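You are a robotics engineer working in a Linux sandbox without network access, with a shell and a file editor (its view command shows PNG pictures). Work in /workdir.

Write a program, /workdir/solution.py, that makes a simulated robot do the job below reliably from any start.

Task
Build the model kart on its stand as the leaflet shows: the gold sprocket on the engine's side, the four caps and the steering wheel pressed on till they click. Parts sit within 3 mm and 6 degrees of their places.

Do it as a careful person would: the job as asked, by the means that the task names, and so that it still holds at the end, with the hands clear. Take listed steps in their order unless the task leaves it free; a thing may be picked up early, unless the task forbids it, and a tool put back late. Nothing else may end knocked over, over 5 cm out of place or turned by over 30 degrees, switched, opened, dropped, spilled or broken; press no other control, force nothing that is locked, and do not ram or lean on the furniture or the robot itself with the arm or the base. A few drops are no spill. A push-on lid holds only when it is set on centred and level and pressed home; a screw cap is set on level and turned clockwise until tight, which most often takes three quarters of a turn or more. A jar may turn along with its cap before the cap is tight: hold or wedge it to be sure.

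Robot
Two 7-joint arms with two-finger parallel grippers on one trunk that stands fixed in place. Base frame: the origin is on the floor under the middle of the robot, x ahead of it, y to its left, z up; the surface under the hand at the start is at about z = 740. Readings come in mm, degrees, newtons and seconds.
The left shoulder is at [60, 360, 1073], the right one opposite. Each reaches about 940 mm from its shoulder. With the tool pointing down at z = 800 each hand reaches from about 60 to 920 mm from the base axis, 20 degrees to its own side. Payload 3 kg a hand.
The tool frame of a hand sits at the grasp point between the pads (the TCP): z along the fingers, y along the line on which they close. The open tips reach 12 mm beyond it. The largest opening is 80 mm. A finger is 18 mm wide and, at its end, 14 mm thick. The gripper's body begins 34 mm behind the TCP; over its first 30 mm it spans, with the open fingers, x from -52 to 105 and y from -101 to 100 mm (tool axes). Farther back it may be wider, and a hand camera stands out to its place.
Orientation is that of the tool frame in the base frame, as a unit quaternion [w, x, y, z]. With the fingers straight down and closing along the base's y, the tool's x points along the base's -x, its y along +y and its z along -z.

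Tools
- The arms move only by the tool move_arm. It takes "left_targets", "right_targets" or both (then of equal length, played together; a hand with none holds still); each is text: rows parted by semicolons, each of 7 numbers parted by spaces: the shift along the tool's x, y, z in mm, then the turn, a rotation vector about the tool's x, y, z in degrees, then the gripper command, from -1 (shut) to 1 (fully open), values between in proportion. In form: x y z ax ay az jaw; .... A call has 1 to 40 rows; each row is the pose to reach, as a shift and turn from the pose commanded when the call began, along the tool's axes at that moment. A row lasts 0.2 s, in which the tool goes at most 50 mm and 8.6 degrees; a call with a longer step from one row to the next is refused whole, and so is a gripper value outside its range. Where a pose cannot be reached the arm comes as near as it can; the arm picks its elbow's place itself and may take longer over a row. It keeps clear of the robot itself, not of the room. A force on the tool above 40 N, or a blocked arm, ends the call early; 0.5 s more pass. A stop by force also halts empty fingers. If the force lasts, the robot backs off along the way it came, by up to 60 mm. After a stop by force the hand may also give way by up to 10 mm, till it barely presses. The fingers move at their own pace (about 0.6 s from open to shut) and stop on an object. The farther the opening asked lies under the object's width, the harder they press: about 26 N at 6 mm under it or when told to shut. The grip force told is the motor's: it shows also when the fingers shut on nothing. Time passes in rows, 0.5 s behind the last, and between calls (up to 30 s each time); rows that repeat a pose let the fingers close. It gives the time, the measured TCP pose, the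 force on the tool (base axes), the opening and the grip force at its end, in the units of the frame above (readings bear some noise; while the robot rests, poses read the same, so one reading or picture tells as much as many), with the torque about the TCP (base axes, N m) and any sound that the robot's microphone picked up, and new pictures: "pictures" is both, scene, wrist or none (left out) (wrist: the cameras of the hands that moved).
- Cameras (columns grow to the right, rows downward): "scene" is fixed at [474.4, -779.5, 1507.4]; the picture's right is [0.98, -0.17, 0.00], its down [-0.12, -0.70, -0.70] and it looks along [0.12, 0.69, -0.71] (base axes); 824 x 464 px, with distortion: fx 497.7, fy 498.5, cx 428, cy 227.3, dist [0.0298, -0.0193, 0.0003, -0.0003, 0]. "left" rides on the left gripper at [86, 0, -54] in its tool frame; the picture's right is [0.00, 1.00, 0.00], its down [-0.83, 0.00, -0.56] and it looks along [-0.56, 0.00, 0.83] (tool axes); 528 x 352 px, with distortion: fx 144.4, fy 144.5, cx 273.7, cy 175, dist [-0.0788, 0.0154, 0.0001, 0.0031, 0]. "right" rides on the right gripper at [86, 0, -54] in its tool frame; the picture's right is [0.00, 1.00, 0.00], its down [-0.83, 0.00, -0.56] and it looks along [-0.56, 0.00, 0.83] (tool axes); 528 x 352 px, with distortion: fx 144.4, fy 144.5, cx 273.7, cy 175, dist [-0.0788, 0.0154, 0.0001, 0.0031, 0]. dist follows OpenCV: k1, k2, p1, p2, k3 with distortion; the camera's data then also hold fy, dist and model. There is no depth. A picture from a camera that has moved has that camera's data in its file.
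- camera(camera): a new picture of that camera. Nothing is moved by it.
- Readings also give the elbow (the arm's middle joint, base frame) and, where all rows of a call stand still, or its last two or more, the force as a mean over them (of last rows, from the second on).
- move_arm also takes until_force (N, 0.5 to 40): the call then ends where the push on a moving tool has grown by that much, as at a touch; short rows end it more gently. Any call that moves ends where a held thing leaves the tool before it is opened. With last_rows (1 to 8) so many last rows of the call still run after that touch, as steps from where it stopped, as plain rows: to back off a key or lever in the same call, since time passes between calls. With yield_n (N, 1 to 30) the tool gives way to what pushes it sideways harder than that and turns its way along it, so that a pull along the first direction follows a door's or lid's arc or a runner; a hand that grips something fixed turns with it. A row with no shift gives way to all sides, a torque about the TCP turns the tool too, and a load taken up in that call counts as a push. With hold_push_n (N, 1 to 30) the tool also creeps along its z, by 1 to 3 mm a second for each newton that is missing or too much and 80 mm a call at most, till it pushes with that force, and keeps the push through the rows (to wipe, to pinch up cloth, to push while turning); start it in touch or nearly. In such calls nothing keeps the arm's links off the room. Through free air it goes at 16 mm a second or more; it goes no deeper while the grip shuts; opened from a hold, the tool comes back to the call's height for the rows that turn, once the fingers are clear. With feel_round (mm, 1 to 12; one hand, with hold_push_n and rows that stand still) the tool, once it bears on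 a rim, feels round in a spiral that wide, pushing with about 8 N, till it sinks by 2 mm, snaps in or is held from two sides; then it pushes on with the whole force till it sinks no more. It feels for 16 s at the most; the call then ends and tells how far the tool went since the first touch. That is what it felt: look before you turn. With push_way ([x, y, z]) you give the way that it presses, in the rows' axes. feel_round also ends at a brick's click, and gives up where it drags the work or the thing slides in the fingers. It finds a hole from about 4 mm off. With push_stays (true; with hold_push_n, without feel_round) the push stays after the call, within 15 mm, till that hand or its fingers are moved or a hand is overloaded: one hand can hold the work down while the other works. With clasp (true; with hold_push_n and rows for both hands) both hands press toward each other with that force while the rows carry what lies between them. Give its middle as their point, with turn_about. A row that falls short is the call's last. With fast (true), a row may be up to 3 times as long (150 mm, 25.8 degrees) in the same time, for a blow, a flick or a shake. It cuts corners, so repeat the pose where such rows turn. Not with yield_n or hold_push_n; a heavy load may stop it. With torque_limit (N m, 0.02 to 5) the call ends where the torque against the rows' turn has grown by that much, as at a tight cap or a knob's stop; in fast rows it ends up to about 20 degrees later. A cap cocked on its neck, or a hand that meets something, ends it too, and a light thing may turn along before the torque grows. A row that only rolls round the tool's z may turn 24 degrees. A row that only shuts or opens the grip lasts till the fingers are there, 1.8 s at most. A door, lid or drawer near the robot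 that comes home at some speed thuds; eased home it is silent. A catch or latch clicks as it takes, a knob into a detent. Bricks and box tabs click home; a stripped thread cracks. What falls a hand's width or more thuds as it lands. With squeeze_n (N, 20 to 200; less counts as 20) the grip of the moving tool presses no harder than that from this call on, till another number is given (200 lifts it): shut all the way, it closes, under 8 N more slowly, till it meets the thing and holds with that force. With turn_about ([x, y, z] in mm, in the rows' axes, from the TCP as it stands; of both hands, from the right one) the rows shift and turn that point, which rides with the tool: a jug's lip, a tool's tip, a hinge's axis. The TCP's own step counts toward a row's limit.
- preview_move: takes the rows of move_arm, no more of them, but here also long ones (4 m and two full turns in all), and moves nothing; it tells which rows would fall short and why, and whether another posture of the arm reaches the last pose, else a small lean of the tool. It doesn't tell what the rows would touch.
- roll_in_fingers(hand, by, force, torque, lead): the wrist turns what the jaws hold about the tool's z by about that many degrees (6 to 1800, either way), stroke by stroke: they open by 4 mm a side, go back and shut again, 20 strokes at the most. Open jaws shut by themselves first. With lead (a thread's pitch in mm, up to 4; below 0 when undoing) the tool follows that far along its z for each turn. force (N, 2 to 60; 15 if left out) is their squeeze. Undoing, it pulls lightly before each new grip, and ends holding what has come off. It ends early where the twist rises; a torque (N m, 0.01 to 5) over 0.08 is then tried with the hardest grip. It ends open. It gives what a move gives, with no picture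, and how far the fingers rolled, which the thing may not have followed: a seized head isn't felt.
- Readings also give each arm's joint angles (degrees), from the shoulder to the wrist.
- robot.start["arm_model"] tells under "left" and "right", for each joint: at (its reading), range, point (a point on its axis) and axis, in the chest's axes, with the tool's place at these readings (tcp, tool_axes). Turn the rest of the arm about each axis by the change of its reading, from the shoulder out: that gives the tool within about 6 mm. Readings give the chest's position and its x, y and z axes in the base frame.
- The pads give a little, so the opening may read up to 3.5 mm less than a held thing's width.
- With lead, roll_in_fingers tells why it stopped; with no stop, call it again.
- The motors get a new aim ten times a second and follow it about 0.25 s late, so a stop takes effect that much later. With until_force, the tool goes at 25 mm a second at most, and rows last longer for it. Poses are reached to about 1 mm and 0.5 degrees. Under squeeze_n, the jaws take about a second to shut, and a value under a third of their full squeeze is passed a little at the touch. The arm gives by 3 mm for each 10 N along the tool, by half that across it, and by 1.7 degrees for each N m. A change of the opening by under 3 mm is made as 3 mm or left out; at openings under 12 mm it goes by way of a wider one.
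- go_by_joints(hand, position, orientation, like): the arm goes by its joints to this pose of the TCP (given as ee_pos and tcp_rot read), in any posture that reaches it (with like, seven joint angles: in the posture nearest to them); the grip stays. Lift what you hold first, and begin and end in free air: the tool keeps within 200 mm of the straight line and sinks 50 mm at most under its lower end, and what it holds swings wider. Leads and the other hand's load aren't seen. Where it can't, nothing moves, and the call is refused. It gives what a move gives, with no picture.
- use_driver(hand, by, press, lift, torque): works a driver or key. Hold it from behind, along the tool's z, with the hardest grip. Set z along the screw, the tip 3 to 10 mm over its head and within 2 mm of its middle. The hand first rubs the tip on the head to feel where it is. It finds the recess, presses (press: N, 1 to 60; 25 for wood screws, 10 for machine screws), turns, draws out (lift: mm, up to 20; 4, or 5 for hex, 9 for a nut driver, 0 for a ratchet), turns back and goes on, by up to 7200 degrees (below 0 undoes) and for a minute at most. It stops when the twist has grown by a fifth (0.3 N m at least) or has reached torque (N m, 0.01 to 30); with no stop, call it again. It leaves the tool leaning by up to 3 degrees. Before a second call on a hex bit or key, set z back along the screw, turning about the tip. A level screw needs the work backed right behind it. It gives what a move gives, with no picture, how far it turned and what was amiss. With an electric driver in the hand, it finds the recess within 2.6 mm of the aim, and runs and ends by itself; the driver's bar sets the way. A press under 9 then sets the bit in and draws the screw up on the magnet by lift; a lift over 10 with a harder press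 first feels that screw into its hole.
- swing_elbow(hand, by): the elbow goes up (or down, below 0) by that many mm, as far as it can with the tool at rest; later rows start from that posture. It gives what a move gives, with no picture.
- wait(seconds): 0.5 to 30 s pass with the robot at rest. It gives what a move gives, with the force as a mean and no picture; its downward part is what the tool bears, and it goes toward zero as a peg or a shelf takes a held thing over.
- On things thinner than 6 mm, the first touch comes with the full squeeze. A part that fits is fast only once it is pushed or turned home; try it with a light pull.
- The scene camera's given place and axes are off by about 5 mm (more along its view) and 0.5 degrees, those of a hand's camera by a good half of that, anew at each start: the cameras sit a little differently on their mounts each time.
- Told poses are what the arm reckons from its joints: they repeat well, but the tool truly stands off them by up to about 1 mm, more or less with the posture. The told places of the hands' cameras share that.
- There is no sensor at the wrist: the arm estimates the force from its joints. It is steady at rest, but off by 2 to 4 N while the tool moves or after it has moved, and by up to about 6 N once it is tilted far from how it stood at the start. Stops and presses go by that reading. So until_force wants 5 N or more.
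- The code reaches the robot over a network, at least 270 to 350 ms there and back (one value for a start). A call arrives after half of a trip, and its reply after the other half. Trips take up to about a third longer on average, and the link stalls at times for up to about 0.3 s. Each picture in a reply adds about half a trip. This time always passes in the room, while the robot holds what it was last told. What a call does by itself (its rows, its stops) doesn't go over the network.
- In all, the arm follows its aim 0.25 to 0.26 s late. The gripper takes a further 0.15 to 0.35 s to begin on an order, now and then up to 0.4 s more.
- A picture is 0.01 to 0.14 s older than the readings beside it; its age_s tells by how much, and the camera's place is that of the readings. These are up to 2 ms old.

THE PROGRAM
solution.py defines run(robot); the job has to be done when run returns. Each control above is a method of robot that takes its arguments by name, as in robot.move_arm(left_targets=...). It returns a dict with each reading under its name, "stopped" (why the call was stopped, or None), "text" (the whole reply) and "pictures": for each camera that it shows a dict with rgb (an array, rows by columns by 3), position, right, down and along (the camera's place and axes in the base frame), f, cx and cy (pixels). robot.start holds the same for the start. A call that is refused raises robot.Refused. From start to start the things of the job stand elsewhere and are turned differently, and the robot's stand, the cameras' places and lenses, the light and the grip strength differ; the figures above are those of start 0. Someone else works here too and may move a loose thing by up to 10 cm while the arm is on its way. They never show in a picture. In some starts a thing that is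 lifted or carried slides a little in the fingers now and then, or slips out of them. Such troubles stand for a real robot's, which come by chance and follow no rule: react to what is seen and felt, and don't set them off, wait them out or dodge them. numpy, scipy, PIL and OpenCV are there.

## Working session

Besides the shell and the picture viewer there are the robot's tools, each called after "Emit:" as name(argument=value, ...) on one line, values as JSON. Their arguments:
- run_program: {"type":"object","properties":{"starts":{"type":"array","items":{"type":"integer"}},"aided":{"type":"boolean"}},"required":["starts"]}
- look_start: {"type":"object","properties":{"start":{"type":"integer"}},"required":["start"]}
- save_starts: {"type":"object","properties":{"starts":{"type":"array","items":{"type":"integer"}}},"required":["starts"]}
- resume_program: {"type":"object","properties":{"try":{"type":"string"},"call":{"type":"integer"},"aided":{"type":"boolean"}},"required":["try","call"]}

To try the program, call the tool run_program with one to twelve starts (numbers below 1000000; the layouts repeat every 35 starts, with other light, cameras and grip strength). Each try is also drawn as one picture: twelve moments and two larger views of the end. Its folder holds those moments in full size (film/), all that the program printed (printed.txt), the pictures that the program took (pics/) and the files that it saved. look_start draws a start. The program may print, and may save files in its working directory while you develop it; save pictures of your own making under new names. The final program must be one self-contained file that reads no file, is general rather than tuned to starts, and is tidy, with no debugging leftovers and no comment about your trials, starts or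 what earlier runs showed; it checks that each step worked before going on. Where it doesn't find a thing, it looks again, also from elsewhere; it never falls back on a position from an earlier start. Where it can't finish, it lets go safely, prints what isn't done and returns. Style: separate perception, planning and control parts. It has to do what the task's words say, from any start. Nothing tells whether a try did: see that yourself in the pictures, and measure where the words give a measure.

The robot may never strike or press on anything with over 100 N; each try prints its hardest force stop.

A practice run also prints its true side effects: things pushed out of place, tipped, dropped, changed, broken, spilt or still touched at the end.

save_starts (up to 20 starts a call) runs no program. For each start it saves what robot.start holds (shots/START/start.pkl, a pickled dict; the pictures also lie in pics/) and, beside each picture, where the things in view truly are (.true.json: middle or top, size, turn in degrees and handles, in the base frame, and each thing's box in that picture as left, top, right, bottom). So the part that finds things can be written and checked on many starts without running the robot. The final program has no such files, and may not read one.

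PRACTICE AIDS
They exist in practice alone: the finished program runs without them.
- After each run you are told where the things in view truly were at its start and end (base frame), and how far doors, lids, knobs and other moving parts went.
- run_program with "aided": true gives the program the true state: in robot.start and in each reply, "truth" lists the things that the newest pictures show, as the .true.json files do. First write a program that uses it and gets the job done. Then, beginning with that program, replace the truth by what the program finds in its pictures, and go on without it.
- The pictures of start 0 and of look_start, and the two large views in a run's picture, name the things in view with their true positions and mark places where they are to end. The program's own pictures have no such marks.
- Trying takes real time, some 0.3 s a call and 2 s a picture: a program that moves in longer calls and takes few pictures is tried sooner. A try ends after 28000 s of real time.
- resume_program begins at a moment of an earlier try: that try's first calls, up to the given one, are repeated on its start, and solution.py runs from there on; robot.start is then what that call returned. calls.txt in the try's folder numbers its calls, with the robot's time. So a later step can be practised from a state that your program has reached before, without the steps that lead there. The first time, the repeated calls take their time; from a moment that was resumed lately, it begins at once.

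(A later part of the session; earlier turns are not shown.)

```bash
            return
        self._look_at_hold()
        tool = self.pose @ inverse(taker.pose) @ taker.tool
        arms.asked[taker.hand] = taker.opening
        leaving = taker
        try:
            if (self.pilot.go(taker.hand, tool @ shift(z=-60), alone=False) and arms.creep(taker.hand, tool)
                    and arms.grip(taker.hand, plan.onward.width)):
                self.hand, self.in_hand, leaving = taker.hand, inverse(tool) @ self.pose, giver
        finally:
            note("hand over", leaving is giver, arms.opening(taker.hand), plan.onward.width, tell(inverse(tool) @ arms.pose(taker.hand)))  #dev
            arms.set_opening(leaving.hand, leaving.opening)
            arms.glide(leaving.hand, arms.pose(leaving.hand) @ shift(z=-70), step=14)
            self.pilot.park(leaving.hand)
        self._look_at_hold()

    def insert(self, stop):
        """Puts the part on its pegs and lets go; tells whether it is home. If it won't go on, it stays in the hand."""
        arms, kind, clicks = self.arms, self.kind, self.arms.clicks
        spot = inverse(self.world.chassis) @ stop.pose
        if not self._bring_over(stop):
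            return False
        for _ in range(3):
            goal = self._aim(spot)
            if self._lower(goal):
                break
        else:
            arms.creep(self.hand, self._above(arms.pose(self.hand), stop.opening), force=2 * TOUCH)
            return False
        if kind.clicks:
            self._press(self.hand, clicks)
        hand = self._let_go(stop.opening)
        if kind.clicks and arms.clicks == clicks:
            self._press_with_tips(hand, kind, goal, clicks)
        found = self.world.inspect(kind, goal, [self.scout.view(hand)])
        if arms.clicks > clicks if kind.clicks else found.is_at(goal):
            return True
        self.world.loose.append(found)
        return False

    def _aim(self, spot):
        """Holds the part just over its pegs; gives its goal as it shows from there."""
        goal = self.world.chassis @ spot
        for _ in range(3):
            self.arms.creep(self.hand, self._tool_for(goal, self.kind.depth + 4), force=1.5 * TOUCH)
            view = self._look_at_hold()
            goal = self.world.follow_chassis([view], [(self.kind.shape, self.pose)]) @ spot
            note("aim", tell(inverse(goal) @ self.pose))  #dev
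            if np.linalg.norm((self.pose - goal)[:2, 3]) < 2.5:
                break
        return goal

    def _lower(self, goal):
        """Brings the part down, feeling for the pegs if it comes to rest on them; tells whether it went on."""
        arms, hand = self.arms, self.hand
        ready = self._tool_for(goal, self.kind.depth + 2)
        if arms.creep(hand, ready) and not arms.is_at(hand, ready, 0.8):
            arms.creep(hand, ready)
        arms.creep(hand, self._tool_for(goal, -4), step=1)
        for _ in range(2):
            height = (self.pose - goal)[2, 3]
            note("down", np.round((self.pose - goal)[:3, 3] @ self.world.chassis[:3, :3], 1))  #dev
            if height < SEATED:
                return True
            arms.push_down(hand, FEELING_FORCE, 3, feel_round=FEELING_REACH)
            arms.creep(hand, shift(z=-4 - (self.pose - goal)[2, 3]) @ arms.pose(hand), step=1)
            if (self.pose - goal)[2, 3] > height - 1.5:
                break
        note("down", np.round((self.pose - goal)[:3, 3] @ self.world.chassis[:3, :3], 1))  #dev
        return (self.pose - goal)[2, 3] < SEATED

    def _press(self, hand, clicks):
        """Pushes down ever harder till there is a new click, and eases off."""
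        for force in PRESSES:
            if self.arms.clicks == clicks:
                self.arms.push_down(hand, force, 12)
        self.arms.push_down(hand, 4, 5)

    def _press_with_tips(self, hand, kind, goal, clicks):
        arms = self.arms
        top = [*goal[:2, 3], tops(kind.shape, goal, goal[None, :2, 3])[0]]
        tool = frame(top, arms.pose(hand)[:3, :3]) @ shift(z=-FINGER_TIP)
        arms.glide(hand, shift(z=20) @ arms.pose(hand), step=10)
        arms.set_opening(hand, 0)
        arms.creep(hand, shift(z=12) @ tool)
        arms.creep(hand, shift(z=-4) @ tool, step=1)
        if (arms.pose(hand) - tool)[2, 3] < SEATED + 2:
            self._press(hand, clicks)
        arms.glide(hand, shift(z=30) @ tool, step=7)

    def after_slip(self):
        """Puts down what is still in the fingers, or notes where the part fell."""
        if self.arms.opening(self.hand) > 2:
            self.arms.creep(self.hand, shift(z=40) @ self.arms.pose(self.hand), force=2 * TOUCH)
        if self.arms.opening(self.hand) > 2:
            self.lay_aside()
        else:
            self.world.loose.append(self.world.fallen(self.kind, self.pose))
            self.arms.glide(self.hand, shift(z=50) @ self.arms.pose(self.hand), step=15)
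            self.hand = None


E
cat > src/90_builder.py <<'E'
# ======================================================================================
# Control: building
# ======================================================================================

ATTEMPTS, ROUNDS = 10, 3


class Builder:
    """Fits the parts in the leaflet's order; one that won't go is tried again after the others."""

    def __init__(self, robot):
        self.world, self.arms = World(), Arms(robot)
        self.pilot = Pilot(self.arms, self.world)
        self.scout = Scout(self.pilot)
        self.handler = Handler(self.scout)

    def build(self):
        self.scout.first_survey()
        for _ in range(ROUNDS):
            for kind, place in self.world.open_places():
                if not any(other is kind.sits_on for other, _ in self.world.open_places()):
                    self.fit(kind, place)
            self.scout.check_kart()
            if not self.world.open_places():
                return

    def fit(self, kind, place):
        shunned = []
        for _ in range(ATTEMPTS):
            choice = self.choose(kind, place)
            if choice is None:
                return
            try:
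                if self.attempt(*choice, place, shunned):
                    self.world.fitted.append((kind, place))
                    checkpoint(self)  #dev
                    return
                if self.handler.hand is not None:
                    self.handler.lay_aside()
            except Slip:
                note("SLIP")  #dev
                self.handler.after_slip()

    def choose(self, kind, place):
        """The loose part of this kind that is easiest to bring to the place, and a carry for that; or None."""
        for offset in ((0, 0, 0), (-60, 55, 0), None):
            parts = [part for part in self.world.loose if part.kind is kind]
            if parts:
                plans = [(part, self.pilot.planner(part).direct(part.pose, self.world.chassis @ place)) for part in parts]
                return min(plans, key=lambda pair: np.inf if pair[1] is None else pair[1].cost)
            if offset is not None:
                self.scout.survey(offset)
        return None

    def attempt(self, part, guess, place, shunned):
        """Looks at the part and makes its next carry; tells whether it is fitted then."""
        views = self.scout.examine(part, guess and guess.pick)
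        plan = None if views is None else self.pilot.planner(part, shunned).next_carry(self.world.chassis @ place)
        note("plan", part.kind.name, plan and (plan.pick.hand, plan.final, plan.onward is not None, round(plan.cost, 1), plan.width, plan.pick.opening, plan.put.opening, tell(plan.pick.tool), tell(inverse(plan.put.pose) @ plan.put.tool)))  #dev
        if plan is None:
            return False
        if not self.handler.pick(part, plan, views):
            shunned.append(plan.pick.tool)
        elif plan.onward is not None:
            self.handler.hand_over(plan)
        elif (stop := self.handler.stop_for(plan.put)) is not None:
            if not plan.final:
                self.handler.set_down(stop)
            elif self.handler.insert(stop):
                return True
            else:
                shunned.append(stop.tool)
        return False

    def withdraw(self):
        """Puts down what is still held and takes the hands away."""
        if self.handler.hand is not None:
            with contextlib.suppress(Trouble, Slip):
                self.handler.lay_aside()
        for hand in list(self.pilot.out):
            with contextlib.suppress(Slip):
                self.pilot.park(hand)


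def run(robot):
    builder = Builder(robot)
    try:
        builder.build()
    except (Trouble, robot.Refused) as trouble:
        print("Stopped:", trouble)
    builder.withdraw()
    left = [kind.name for kind, _ in builder.world.open_places()]
    print("Not fitted: " + ", ".join(left) if left else "The kart is built.")
E
python3 - <<'E'
from rep import *
rep('10_geometry.py','import copy\n','import contextlib\nimport copy\n')
# --- perception
fn('30_views.py','''
def camera_pose(picture):
    axes = np.c_[picture["right"], picture["down"], picture["along"]]
    return frame(picture["position"], Rotation.from_matrix(axes).as_matrix())
''')
rep('30_views.py','class Camera(Lens):','''def mount_of(pairs):
    """From pairs of told tool and camera poses: the camera's place on the tool, and the tool's bias against it."""
    tools, cameras = map(np.array, zip(*pairs))
    matrix = np.vstack([*(np.c_[tool[:3, :3], np.eye(3)] for tool in tools), np.c_[np.zeros((3, 3)), 0.3 * np.eye(3)]])
    place, bias = np.split(np.linalg.lstsq(matrix, np.r_[(cameras - tools)[:, :3, 3].ravel(), 0, 0, 0], rcond=None)[0], 2)
    return frame(place, Rotation.from_matrix((inverse(tools) @ cameras)[:, :3, :3]).mean().as_matrix()), bias


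class Camera(Lens):''')
meth('30_views.py','View','''
    def blank(self, tones, shape, pose, margin, only_its_paints=False):
        """Marks the flat tones that a body covers as unseen."""
        flat = self.flat @ pose
        for number, piece in enumerate(shape.pieces):
            spots = piece.core @ flat[:, :3].T + flat[:, 3]
            if spots[:, 2].min() < 20:
                spots = shape.edges[shape.edges[:, 13] == number, :3] @ flat[:, :3].T + flat[:, 3]
                spots = spots[spots[:, 2] > 20]
            if len(spots):
                hull = cv2.convexHull(np.rint(spots[:, :2] / spots[:, 2:]).astype(np.int32))
                rim = (piece.rounding + margin) * FLAT_FOCAL / spots[:, 2].mean()
                canvas, mark = (np.zeros(tones.shape, np.uint8), 1) if only_its_paints else (tones, UNSEEN)
                cv2.fillConvexPoly(canvas, hull, mark)
                cv2.polylines(canvas, [hull], True, mark, max(1, round(2 * rim)))
                if only_its_paints:
                    covered = np.flatnonzero(canvas)
                    tones.flat[covered[VOTES[shape.colours[number], tones.flat[covered]] > -0.3]] = UNSEEN
''')
meth('45_search.py','Gallery','''
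    def __init__(self, views, known=(), see_through=False):
        """see_through: what lies in front of known bodies, in other paints than theirs, still shows."""
        self.views, self.see_through = views, see_through
        self.tones = np.array([view.flat_tones() for view in views])
        self.flats = np.array([view.flat for view in views], np.float32)
        self.eyes = np.array([view.eye for view in views])
        self.unblanked = self.tones[:, ::4, ::4] != UNSEEN
        self.known = []
        for shape, pose in known:
            self.claim(shape, pose)

    def claim(self, shape, pose):
        self.known.append((shape, pose))
        for view, tones in zip(self.views, self.tones):
            view.blank(tones, shape, pose, 0.5, self.see_through)
''')
rep('45_search.py','DIRECTIONS = spread_directions(150)','''def paintwork(shape, pose, views, others):
    """From -1 to 1: how well the views show a body's paints where nothing hides it."""
    votes = []
    for view in views:
        rows = visible_skin(shape, carry(inverse(pose), view.eye), 200)
        points = carry(pose, shape.skin[rows])
        pixels, depth = view.project(points), first_hit([*view.fingers, *others], view.eye, unit(points - view.eye))[0]
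        shown = view.camera.holds(pixels) & (depth > np.linalg.norm(points - view.eye, axis=1) - 1)
        votes += list(VOTES[shape.skin_colour[rows], tones_of(sample(view.image, pixels[None])[0])][shown])
    return sum(votes) / (len(votes) + 5)


def likeliest(kind, priors, views, others=(), **options):
    """The best sighting among fits that start from several priors; the first is the one expected."""
    sightings = []
    for prior in priors:
        fit = Fit(kind.shape, prior, views, others, most=400, **options)
        sightings.append(Sighting(kind, fit.pose, fit.agreement + 0.7 * paintwork(kind.shape, fit.pose, views, others)))
    note("      scores", np.round([one.score for one in sightings], 2))  #dev
    return max(sightings, key=lambda one: one.score + 0.07 * (one is sightings[0]))


DIRECTIONS = spread_directions(150)''')
rep('45_search.py','''        self.kind, self.pose, self.score = kind, pose, score
''','''        self.kind, self.pose, self.score = kind, pose, score
        self.seen_from = None
''')
meth('45_search.py','Sighting','''
    def is_at(self, goal):
        """Whether the part shows well enough, and sits at the goal."""
        distance, angle = self.kind.gap(self.pose, goal)
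        return self.score > 0.35 and distance < 3.2 and angle < 7
''')
rep('50_world.py','class World:','''def place_in_hand(kind, in_hand, view):
    """How a part sits in the fingers, as a view shows it; it may have slid or pivoted since."""
    tool = view.tool
    pose, pad = tool @ in_hand, carry(tool, PAD_MIDDLE * UP)
    across = unit(np.cross(tool[:3, 1], UP))
    axes = np.c_[across, tool[:3, 1], np.cross(across, tool[:3, 1])]
    moves = [np.eye(4), *(shift(*slide * axes[:, 2]) for slide in (-8, -4, 4)),
             *turns_about(np.outer((-12, 12), axes[:, 1]), pad)]
    priors = [Prior(move @ pose, (0.6, 0.3, 1.2, 0.7, 3, 0.7), axes) for move in moves]
    found = likeliest(kind, priors, [view], reaches=(3, 2, 1.5), point=carry(inverse(pose), pad))
    note("in hand", tell(inverse(tool) @ found.pose @ inverse(in_hand)), round(found.score, 2), show(found))  #dev
    return inverse(tool) @ found.pose


class World:''')
meth('50_world.py','World','''
    def bodies(self, without=None):
        fixed = [(CHASSIS.shape, self.chassis), (HOLDERS, self.ground.pose)]
        fixed += [(LEAFLET.shape, self.leaflet)] if self.leaflet is not None else []
        return (fixed + [(kind.shape, self.chassis @ place) for kind, place in self.fitted if place is not without]
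                + [part.body for part in self.loose if part is not without])

    def gallery(self, views, without=None, see_through=False):
        return Gallery(views, [body for body in self.bodies(without) if body[0] is not HOLDERS], see_through)

    def open_places(self):
        """The kinds and places that are still to be filled, in their order."""
        return [(kind, place) for kind in BUILD_ORDER for place in kind.places
                if not any(place is taken for _, taken in self.fitted)]

    def missing(self, kind):
        return sum(other is kind for other, _ in self.open_places()) - sum(part.kind is kind for part in self.loose)

    def take_stock(self, views):
        """Looks all over the table, and then on the kart, for the parts that are not accounted for."""
        gallery = self.gallery(views)
        cells = ground_cells(self.ground, self.ground.pose[:2, 3], (330, 640))
        for kind in SEARCH_ORDER:
            for _ in range(self.missing(kind)):
                found = Search(gallery, self.ground, kind).best(cells)
                if found is not None and found.score > SURE_SCORE:
                    self.loose.append(found)
                    gallery.claim(*found.body)
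        for kind in SEARCH_ORDER:
            if self.missing(kind):
                near = sorted(views, key=lambda view: np.linalg.norm(view.eye - self.chassis[:3, 3]))[:10]
                found = self.search_on_top(Sighting(kind, self.chassis, 0), near, 150)
                self.loose += [] if found is None else [found]

    def search_on_top(self, part, views, reach):
        """Looks for a part that may lie on the kart or on other things."""
        if not views:
            return None
        terrain = Terrain(self.ground, self.bodies(part), part.centre, (reach + 120,) * 2, 2.0, (0,))
        cells = ground_cells(terrain, part.centre[:2], (reach + 0.5 * part.kind.shape.radius,) * 2, 3.0)
        found = Search(self.gallery(views, part, True), terrain, part.kind).best(cells, [part.pose])
        return found if found is not None and found.score > SURE_SCORE else None

    def fallen(self, kind, pose):
        """A guess at how a part lies that fell from a pose."""
        corners = carry(pose, kind.shape.corners)
        return Sighting(kind, shift(z=-self.ground.clearance(corners).min()) @ pose, 0)

    def inspect(self, kind, goal, views, place=None):
        """How a part sits that was left at its goal: on its pegs, or hanging on top of one or both."""
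        others = nearby(self.bodies(place), goal[:3, 3], kind.shape.radius + 80)
        cocked = turns_about(np.vstack([np.eye(3)[:2], -np.eye(3)[:2]]) * 220 / (kind.shape.radius - 5), goal[:3, 3], 4 * UP)
        starts = [goal, shift(z=kind.depth) @ goal, *(cocked @ goal if kind.shape.radius > 20 else ())]
        found = likeliest(kind, [Prior(start, (0.7, 0.7, 2, 4, 4, 3)) for start in starts], views, others,
                          point=np.zeros(3))
        note("inspect", kind.name, tell(inverse(goal) @ found.pose), round(found.score, 2), found.is_at(goal), show(found))  #dev
        return found
''')
meth('62_terrain.py','Terrain','''
    def height(self, points):
        return self.plain.ravel()[self.cells(points)]

    def clearance(self, points):
        return np.maximum(points[..., 2] - self.height(points), -3)
''')
rep('62_terrain.py','''    def heights(self, points, layer=0):
        return self.layers[layer].ravel()[self.cells(points)]

''','')
rep('62_terrain.py','(self.heights(points, -1) - points[..., 2]).max()','(self.layers[-1].ravel()[self.cells(points)] - points[..., 2]).max()')
rep('66_planner.py','self.room.heights(wrists)','self.room.layers[0].ravel()[self.room.cells(wrists)]')
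# --- parts
rep('25_parts.py','''    depth: how far above its place it begins to go on. raised: how high its holder lifts it. lean: the turn about y from which it is best taken.
''','''    depth: how far above its place it begins to go on. sits_on: the kind that has to be there before it.
    raised: how high its holder lifts it. lean: the turn about y from which it is best taken.
    lookalike: a turn that leaves it looking nearly the same.
''')
meth('25_parts.py','Kind','''
    def __init__(self, name, pieces, places, symmetries=(), holds=None, makeshifts=(), clicks=False, depth=7.3,
                 sits_on=None, raised=0.0, lean=0.0, lookalike=None):
        self.name, self.pieces, self.places = name, pieces, places
        self.symmetries = np.array([np.eye(4), *symmetries])
        self.holds, self.makeshifts = holds or dict.fromkeys("xyz"), makeshifts
        self.clicks, self.depth, self.sits_on = clicks, depth, sits_on
        self.raised, self.lean, self.lookalike = raised, lean, lookalike

    def as_gripped(self, in_hand, opening):
        """The part's pose in a hand, or its lookalike if the opening of the fingers speaks for that."""
        poses = [in_hand] if self.lookalike is None else [in_hand, in_hand @ self.lookalike]
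        widths = [np.ptp(carry(pose, self.shape.corners)[:, 1]) for pose in poses]
        return poses[np.argmin(np.abs(np.array(widths) - opening - 0.6))]
''')
rep('25_parts.py','HALF_TURN, clicks=True)','HALF_TURN,\n                clicks=True, sits_on=AXLE)')
rep('25_parts.py','range(3, 360, 3)], clicks=True,','range(3, 360, 3)], clicks=True, sits_on=WHEEL,')
rep('25_parts.py','clicks=True, raised=10,\n                      holds','clicks=True, sits_on=COLUMN,\n                      raised=10, holds')
rep('25_parts.py','[shift(53, 0)], HALF_TURN)','[shift(53, 0)], HALF_TURN, lookalike=turn(z=90))')
rep('25_parts.py','[shift(-40, -40)]','[shift(-40, -40)]')
# --- planner
rep('66_planner.py','''    def __init__(self, hand, stations, row):
        self.hand, self.tool = hand, stations.tools[row]
        self.opening, self.pose = stations.openings[row], stations.poses[row]
''','''    def __init__(self, hand, tool, opening, pose):
        self.hand, self.tool, self.opening, self.pose = hand, tool, opening, pose

    @classmethod
    def among(cls, hand, stations, rows, costs):
        """The cheapest of some stations."""
        row = rows[np.argmin(costs)]
        return cls(hand, stations.tools[row], stations.openings[row], stations.poses[row])
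''')
rep('66_planner.py','''    """Taking a part at one stop and leaving it at another; final if that is its place on the kart."""

    def __init__(self, pick, put, width, cost, final):
        self.pick, self.put, self.width, self.cost, self.final = pick, put, width, cost, final
''','''    """Taking a part at one stop and leaving it at another.

    final: that is its place on the kart. onward: the carry of the other hand, which takes it over there.
    """

    def __init__(self, pick, put, width, cost=0.0, final=False, onward=None):
        self.pick, self.put, self.width = pick, put, width
        self.cost, self.final, self.onward = cost, final, onward
''')
rep('66_planner.py','''                    stops = [Stop(hand, stations, rows[np.argmin(np.where(stations.grips[rows] == grip, costs, np.inf))])
''','''                    stops = [Stop.among(hand, stations, rows, np.where(stations.grips[rows] == grip, costs, np.inf))
''')
rep('66_planner.py','''ROOMY, SNUG = (14, 8, 22, 5, 30), (7, 4, 11, 16)
''','''ROOMY, SNUG = (14, 8, 22, 5, 30), (7, 4, 11, 16)
MEETING_POINT, HAND_OVER_COST = np.array([500.0, 0, 980]), 4.0
''')
meth('66_planner.py','Planner','''
    def __init__(self, world, kinematics, part=None, shunned=()):
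        """shunned: tool poses that have not worked."""
        self.world, self.kinematics, self.part, self.shunned = world, kinematics, part, shunned
        self.bodies = world.bodies(without=part)
        self.room = Terrain(world.ground, self.bodies, world.ground.pose[:2, 3], (500, 760), 4.0, (12,))

    def _costs(self, hand, stations, numbers):
        """The usable rows of these grips with their costs for an arm, which also has to lift its hand there."""
        rows, costs = stations.checked(numbers)
        costs = costs + self.effort(hand, stations.tools[rows])
        rows, costs = rows[np.isfinite(costs)], costs[np.isfinite(costs)]
        for tool in self.shunned if len(rows) else ():
            apart = inverse(tool) @ stations.tools[rows]
            costs += 2 * np.exp(-(apart[:, :3, 3] ** 2).sum(1) / 8 ** 2 - (rotvec(apart) ** 2).sum(1) / 25 ** 2)
        return rows, costs + 0.3 * self.effort(hand, shift(z=60) @ stations.tools[rows])

    def release(self, hand, hold, pose, leeway=()):
        """The stop at which a hand can leave what it holds at a pose, or None."""
        stations = self.stations(hold, True, pose, leeway, SNUG)
        rows, costs = self._costs(hand, stations, [0])
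        return Stop.among(hand, stations, rows, costs) if np.isfinite(costs).any() else None

    def ways_down(self, hand, hold):
        """Stops at which a hand can leave what it holds on the mat: on its foot first, at last just as it is held."""
        shape, rests = hold.kind.shape, looks_of(hold.kind).rests
        as_held = [turn(y=lean) @ DOWN @ inverse(hold.tools[0]) for lean in (0, -30, 30)]
        for rest in [*rests, *(shift(z=-carry(pose, shape.corners)[:, 2].min()) @ pose for pose in as_held)]:
            if from_above(hold, twins_of(hold.kind, rest)[0]).any():
                stops = filter(None, (self.release(hand, hold, pose) for pose in self.free_poses(hold.kind, rest, 16)))
                yield from sorted(itertools.islice(stops, 6), key=lambda stop: self.effort(hand, stop.tool[None])[0])[:2]

    def hand_over(self, grips, source):
        """The best carry of a long part to where the other hand can take it so as to stand it on its foot, or None."""
        kind, found = grips.kind, []
        uprights = self.free_poses(kind, looks_of(kind).rests[0], 3)
        takes = grips.costs + np.min([self.stations(grips, grips.square, pose).rough for pose in uprights], axis=0)
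        spots, leans = (grips.tools[:, :3, 3] - kind.shape.centre) @ kind.long_way, -grips.tools[:, :3, 2] @ kind.long_way
        for end, hand in itertools.product((1, -1), HANDS):
            firsts, seconds = (np.argsort(np.where((side * spots > 20) & (side * leans > 0.4), costs, np.inf))[:30]
                               for side, costs in ((end, grips.costs + source.rough), (-end, takes)))
            rows, costs = self._costs(hand, source, firsts)
            gives = grips.costs + source.by_grip(rows, costs)
            pairs = sorted(itertools.product(firsts, seconds), key=lambda pair: gives[pair[0]] + takes[pair[1]])
            pairs = (pair for pair in pairs[:150] if np.isfinite(gives[pair[0]] + takes[pair[1]]) and hands_fit(grips, *pair))
            for first, second in itertools.islice(pairs, 4):
                put, taken, cost = self.meeting(grips, hand, first, second, end * kind.long_way)
                pick = Stop.among(hand, source, rows, np.where(source.grips[rows] == first, costs, np.inf))
                found += [Carry(pick, put, grips.widths[first], HAND_OVER_COST + gives[first] + takes[second] + cost,
                                onward=Carry(taken, None, grips.widths[second]))] * int(np.isfinite(cost))
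        return cheapest(found)

    def meeting(self, grips, hand, first, second, toward):
        """The stops in the air for two grips, the first by the given hand at the given end of the part; their cost."""
        other, = set(HANDS) - {hand}
        laid = turn(x=-90 * SIDE[hand]) @ levelled(toward) @ shift(*-grips.kind.shape.centre)
        poses = np.array([shift(*MEETING_POINT) @ turn(y=roll) @ laid for roll in range(0, 360, 15)])
        givers, takers = poses @ grips.tools[first], poses @ grips.tools[second]
        costs = self.effort(hand, givers) + self.effort(other, takers) + self.effort(other, takers @ shift(z=-60))
        costs += givers[:, 2, 2] + takers[:, 2, 2] + 2
        best = np.argmin(costs)
        return (Stop(hand, givers[best], grips.widths[first] + HANDING_SPARE, poses[best]),
                Stop(other, takers[best], grips.widths[second] + HANDING_SPARE, poses[best]), 0.5 * costs[best])

    def next_carry(self, goal):
        """The next carry that brings the part nearer to its place, or None."""
        kind, pose = self.part.kind, self.part.pose
        best = self.direct(pose, goal)
        if best is not None and best.cost < EASY_COST:
            return best
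        grips, looks = grips_of(kind), looks_of(kind)
        source = self.stations(grips, True, pose)
        detour = self.set_upright(grips, source, goal)
        if kind.long_way is not None and not self.part.upright and (detour is None or detour.cost > 2 * EASY_COST):
            detour = cheapest([detour, self.hand_over(grips, source)])
        if best is not None and (detour is None or best.cost < detour.cost + 1):
            return best
        for rest in sorted(looks.rests[1:], key=lambda rest: tilt_of(kind.nearest_twin(rest, np.eye(4)))):
            if detour is None and looks.steadiness(rest) > 10 and (rest @ kind.symmetries)[:, 2, :3].dot(pose[2, :3]).max() < 0.9:
                detour = self.set_down(grips, source, rest)
        return detour
''')
s=open('src/66_planner.py').read()
s=s.replace(', hands=HANDS','').replace('for hand in hands:','for hand in HANDS:').replace(', True, hands)',', True)').replace('False, hands)','False)').replace('goal, hands, ','goal, ').replace('goal, hands)','goal)')
open('src/66_planner.py','w').write(s)
fn('66_planner.py','''
def route(kinematics, room, start, joints, goal, probes):
    """Waypoints that lead up, across and down to the goal, and keep the probes clear of things in the room."""
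    last = kinematics.solve([goal])[0][0]
    middle = kinematics.forward((last + joints)[None] / 2)[0][0]
    middle[:3, 3] = (start[:3, 3] + goal[:3, 3]) / 2
    across = np.array([start, middle, goal] if abs(last[6] - joints[6]) > 90 else [start, goal])
    routes = []
    for back in (0, 50, 100):
        way = np.array([across[0], *(shift(-back) @ across), across[-1]] if back else across)
        while room is not None and (lift := room.lift(carry(np.array(in_steps([way[0], *way], 12, 5)), probes))) > 0:
            way[:, 2, 3] = np.maximum(way[:, 2, 3], way[:, 2, 3].min() + lift + 3)
        routes.append((way[:, 2, 3].min() + 0.5 * back, [*way, goal]))
    return min(routes, key=lambda way: way[0])[1]
''')
rep('64_grips.py','def twins_of(','''def hands_fit(grips, first, second):
    """Whether two open hands keep clear of each other at these grips."""
    one, other = (carry(grips.tools[grip], hand_probes(grips.widths[grip] + HANDING_SPARE)[::2]) for grip in (first, second))
    return cKDTree(one).query(other, distance_upper_bound=20)[0].min() > 18


def twins_of(''')
rep('64_grips.py','JAW_FRAMES =','HANDING_SPARE = 20.0\nJAW_FRAMES =')
# --- scout
rep('85_scout.py','''                shots = self._sweep(middle)
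''','''                shots = self._sweep(middle)
                self.arms.align()
''')
meth('85_scout.py','Scout','''
    def look_at(self, point, **wishes):
        """Two close views of a point."""
        hand, tools = close_tools(self.pilot.planner(), point, **wishes)
        if hand is not None:
            self.arms.asked[hand] = FULL_OPENING
            tools.sort(key=lambda tool: gap_between(tool, self.arms.pose(hand))[0])
        return [self.view(hand) for tool in tools if self.pilot.go(hand, tool)]

    def examine(self, part, liked=None):
        """Looks closely at a loose part and notes how it lies; gives the views, or None if it is gone.

        liked: the stop at which it will likely be taken.
        """
        world, views = self.world, []
        for _ in range(2):
            views += self.look_at(part.centre, liked=liked, unlike=part.seen_from, away=70 if part.score else 110)
            part.seen_from = views[-1].tool if views else None
            found = world.search(part, views, 30)
            if found is None or found.score < GOOD_SCORE:
                rivals = [found, world.search(part, views, 130), world.search_on_top(part, views, 100)]
                found = max(filter(None, rivals), key=lambda rival: rival.score, default=None)
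            note("examine", part.kind.name, found and (round(found.score, 2), np.round(part.kind.gap(found.pose, part.pose), 1), show(found)))  #dev
            if found is not None:
                moved = np.linalg.norm(found.centre - part.centre) > 25
                part.pose, part.score = found.pose, found.score
                if moved:
                    views, part.seen_from = [], None
                elif found.score > GOOD_SCORE and found.upright:
                    break
        if found is None:
            world.loose.remove(part)
            return None
        return views

    def check_kart(self):
        """Looks the kart over; a part that is no longer at its place counts as loose again."""
        world, views = self.world, []
        for ahead in (70, -70):
            views += self.look_at(carry(world.chassis, [ahead, 0, 25]), unlike=views[-1].tool if views else None, away=90)
        chassis = world.follow_chassis(views) if views else None
        for kind, place in list(world.fitted) if views else ():
            found = world.inspect(kind, chassis @ place, views, place)
            fast = kind.clicks or any(other.sits_on is kind for other, _ in world.fitted)
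            if not fast and not found.is_at(chassis @ place):
                world.fitted = [(other, taken) for other, taken in world.fitted if taken is not place]
                world.loose.append(found)
''')
rep('50_world.py','SURE_SCORE = 0.7','SURE_SCORE, GOOD_SCORE = 0.7, 1.05')
rep('68_sights.py','liked: a hand and a pose to stay near.','liked: a stop to stay near.')
rep('68_sights.py','liked[0]','liked.hand'); rep('68_sights.py','liked[1]','liked.tool')
# --- dev tail
rep('/workdir/devtail.py',"start=_log['start'], asked","start=_log['start'], biases=b.arms.biases, asked")
rep('/workdir/devtail.py',"s.arms.asked, s.pilot.out = d['asked'], d['out']","s.arms.asked, s.pilot.out, s.arms.biases = d['asked'], d['out'], d['biases']; s.arms.mounts = {h: c.in_tool for h, c in s.world.cameras.items()}; s.arms._read(s.arms.reply)")
rep('/workdir/devtail.py',"_first(s); note('survey',","_first(s); note('mounts', *(tell(m) for m in s.arms.mounts.values()), *(b.round(2) for b in s.arms.biases.values())); note('survey',")
E
./build.sh && grep -n "hands\b" src/66_planner.py | head; export OMP_NUM_THREADS=1 OPENBLAS_NUM_THREADS=1; sed -i "s/if c.final: break/if c.final: break\n                if c.onward:\n                    o=c.onward; P=Planner(W,K,p); st=next(P.ways_down(o.pick.hand,Hold(k,inverse(o.pick.tool)@o.pick.pose,o.width)),None); m+='HO'; c.put=st or c.put/" pl.py; (python3 pl.py 35 36 37 38 39 40 & python3 pl.py 41 42 43 44 45 46; wait) 2>&1 | cut -c1-420
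```

```text
35 19s 
41 35s axle cap(t103 476,313): l3.1>t90 l5.5>t23 l1.5; radiator(t94 760,453): l4.7>t0 l0.8; silencer(t83 447,388): l4.4;
36 27s silencer(t115 529,529): l1.9>t83 r7.6>t9 l1.5;
42 21s axle cap(t36 474,362): l4.6>t0 r1.3;
37 22s axle cap(t0 515,167): l4.3>t0 l1.3;
43 24s radiator(t94 655,332): l5.0>t0 r0.8;
38 19s front wheel(t91 716,-139): r6.4>t0 r0.8;
44 27s axle cap(t0 457,317): r3.4>t0 r1.4; nose cone(t36 539,-564): NONE;
45 25s radiator(t94 764,418): NONE;
46 28s rear axle(t0 824,206): l4.6>t0 l1.5; axle cap(t0 581,517): l2.8>t0 l1.5; axle cap(t0 476,517): l2.7>t0 l1.4; steering wheel(t0 473,-209): r4.1;
39 172s seat(t19 931,209): l5.7>t50 l3.1; radiator(t89 789,388): l3.8>t0 r0.8; side pod(t0 606,-159): r6.3; side pod(t90 549,-7): l6.5HO>t0 r2.7;
40 24s axle cap(t22 468,120): l2.4>t0 r1.3; nose cone(t36 711,-526): r11.4>t0 r2.8;
```

```bash
cd /workdir && wc -l src/*.py devtail.py && cat build.sh
```

```text
   258 src/10_geometry.py
   197 src/20_kit.py
   108 src/25_parts.py
   192 src/30_views.py
   141 src/40_fit.py
   350 src/45_search.py
   157 src/50_world.py
    68 src/60_reach.py
    93 src/62_terrain.py
   149 src/64_grips.py
   217 src/66_planner.py
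    61 src/68_sights.py
   151 src/80_arms.py
    98 src/85_scout.py
   213 src/88_handler.py
    93 src/90_builder.py
    57 devtail.py
  2603 total
#!/bin/bash
# ./build.sh [stop_at] : kart.py and dev solution.py ; ./build.sh final : clean solution.py
cd /workdir; cat src/*.py devtail.py > kart.py
if [ "$1" = final ]; then cat src/*.py | grep -v '#dev$' > solution.py; else (cat kart.py; echo "STOP_AT = ${1:-99}") > solution.py; fi
```

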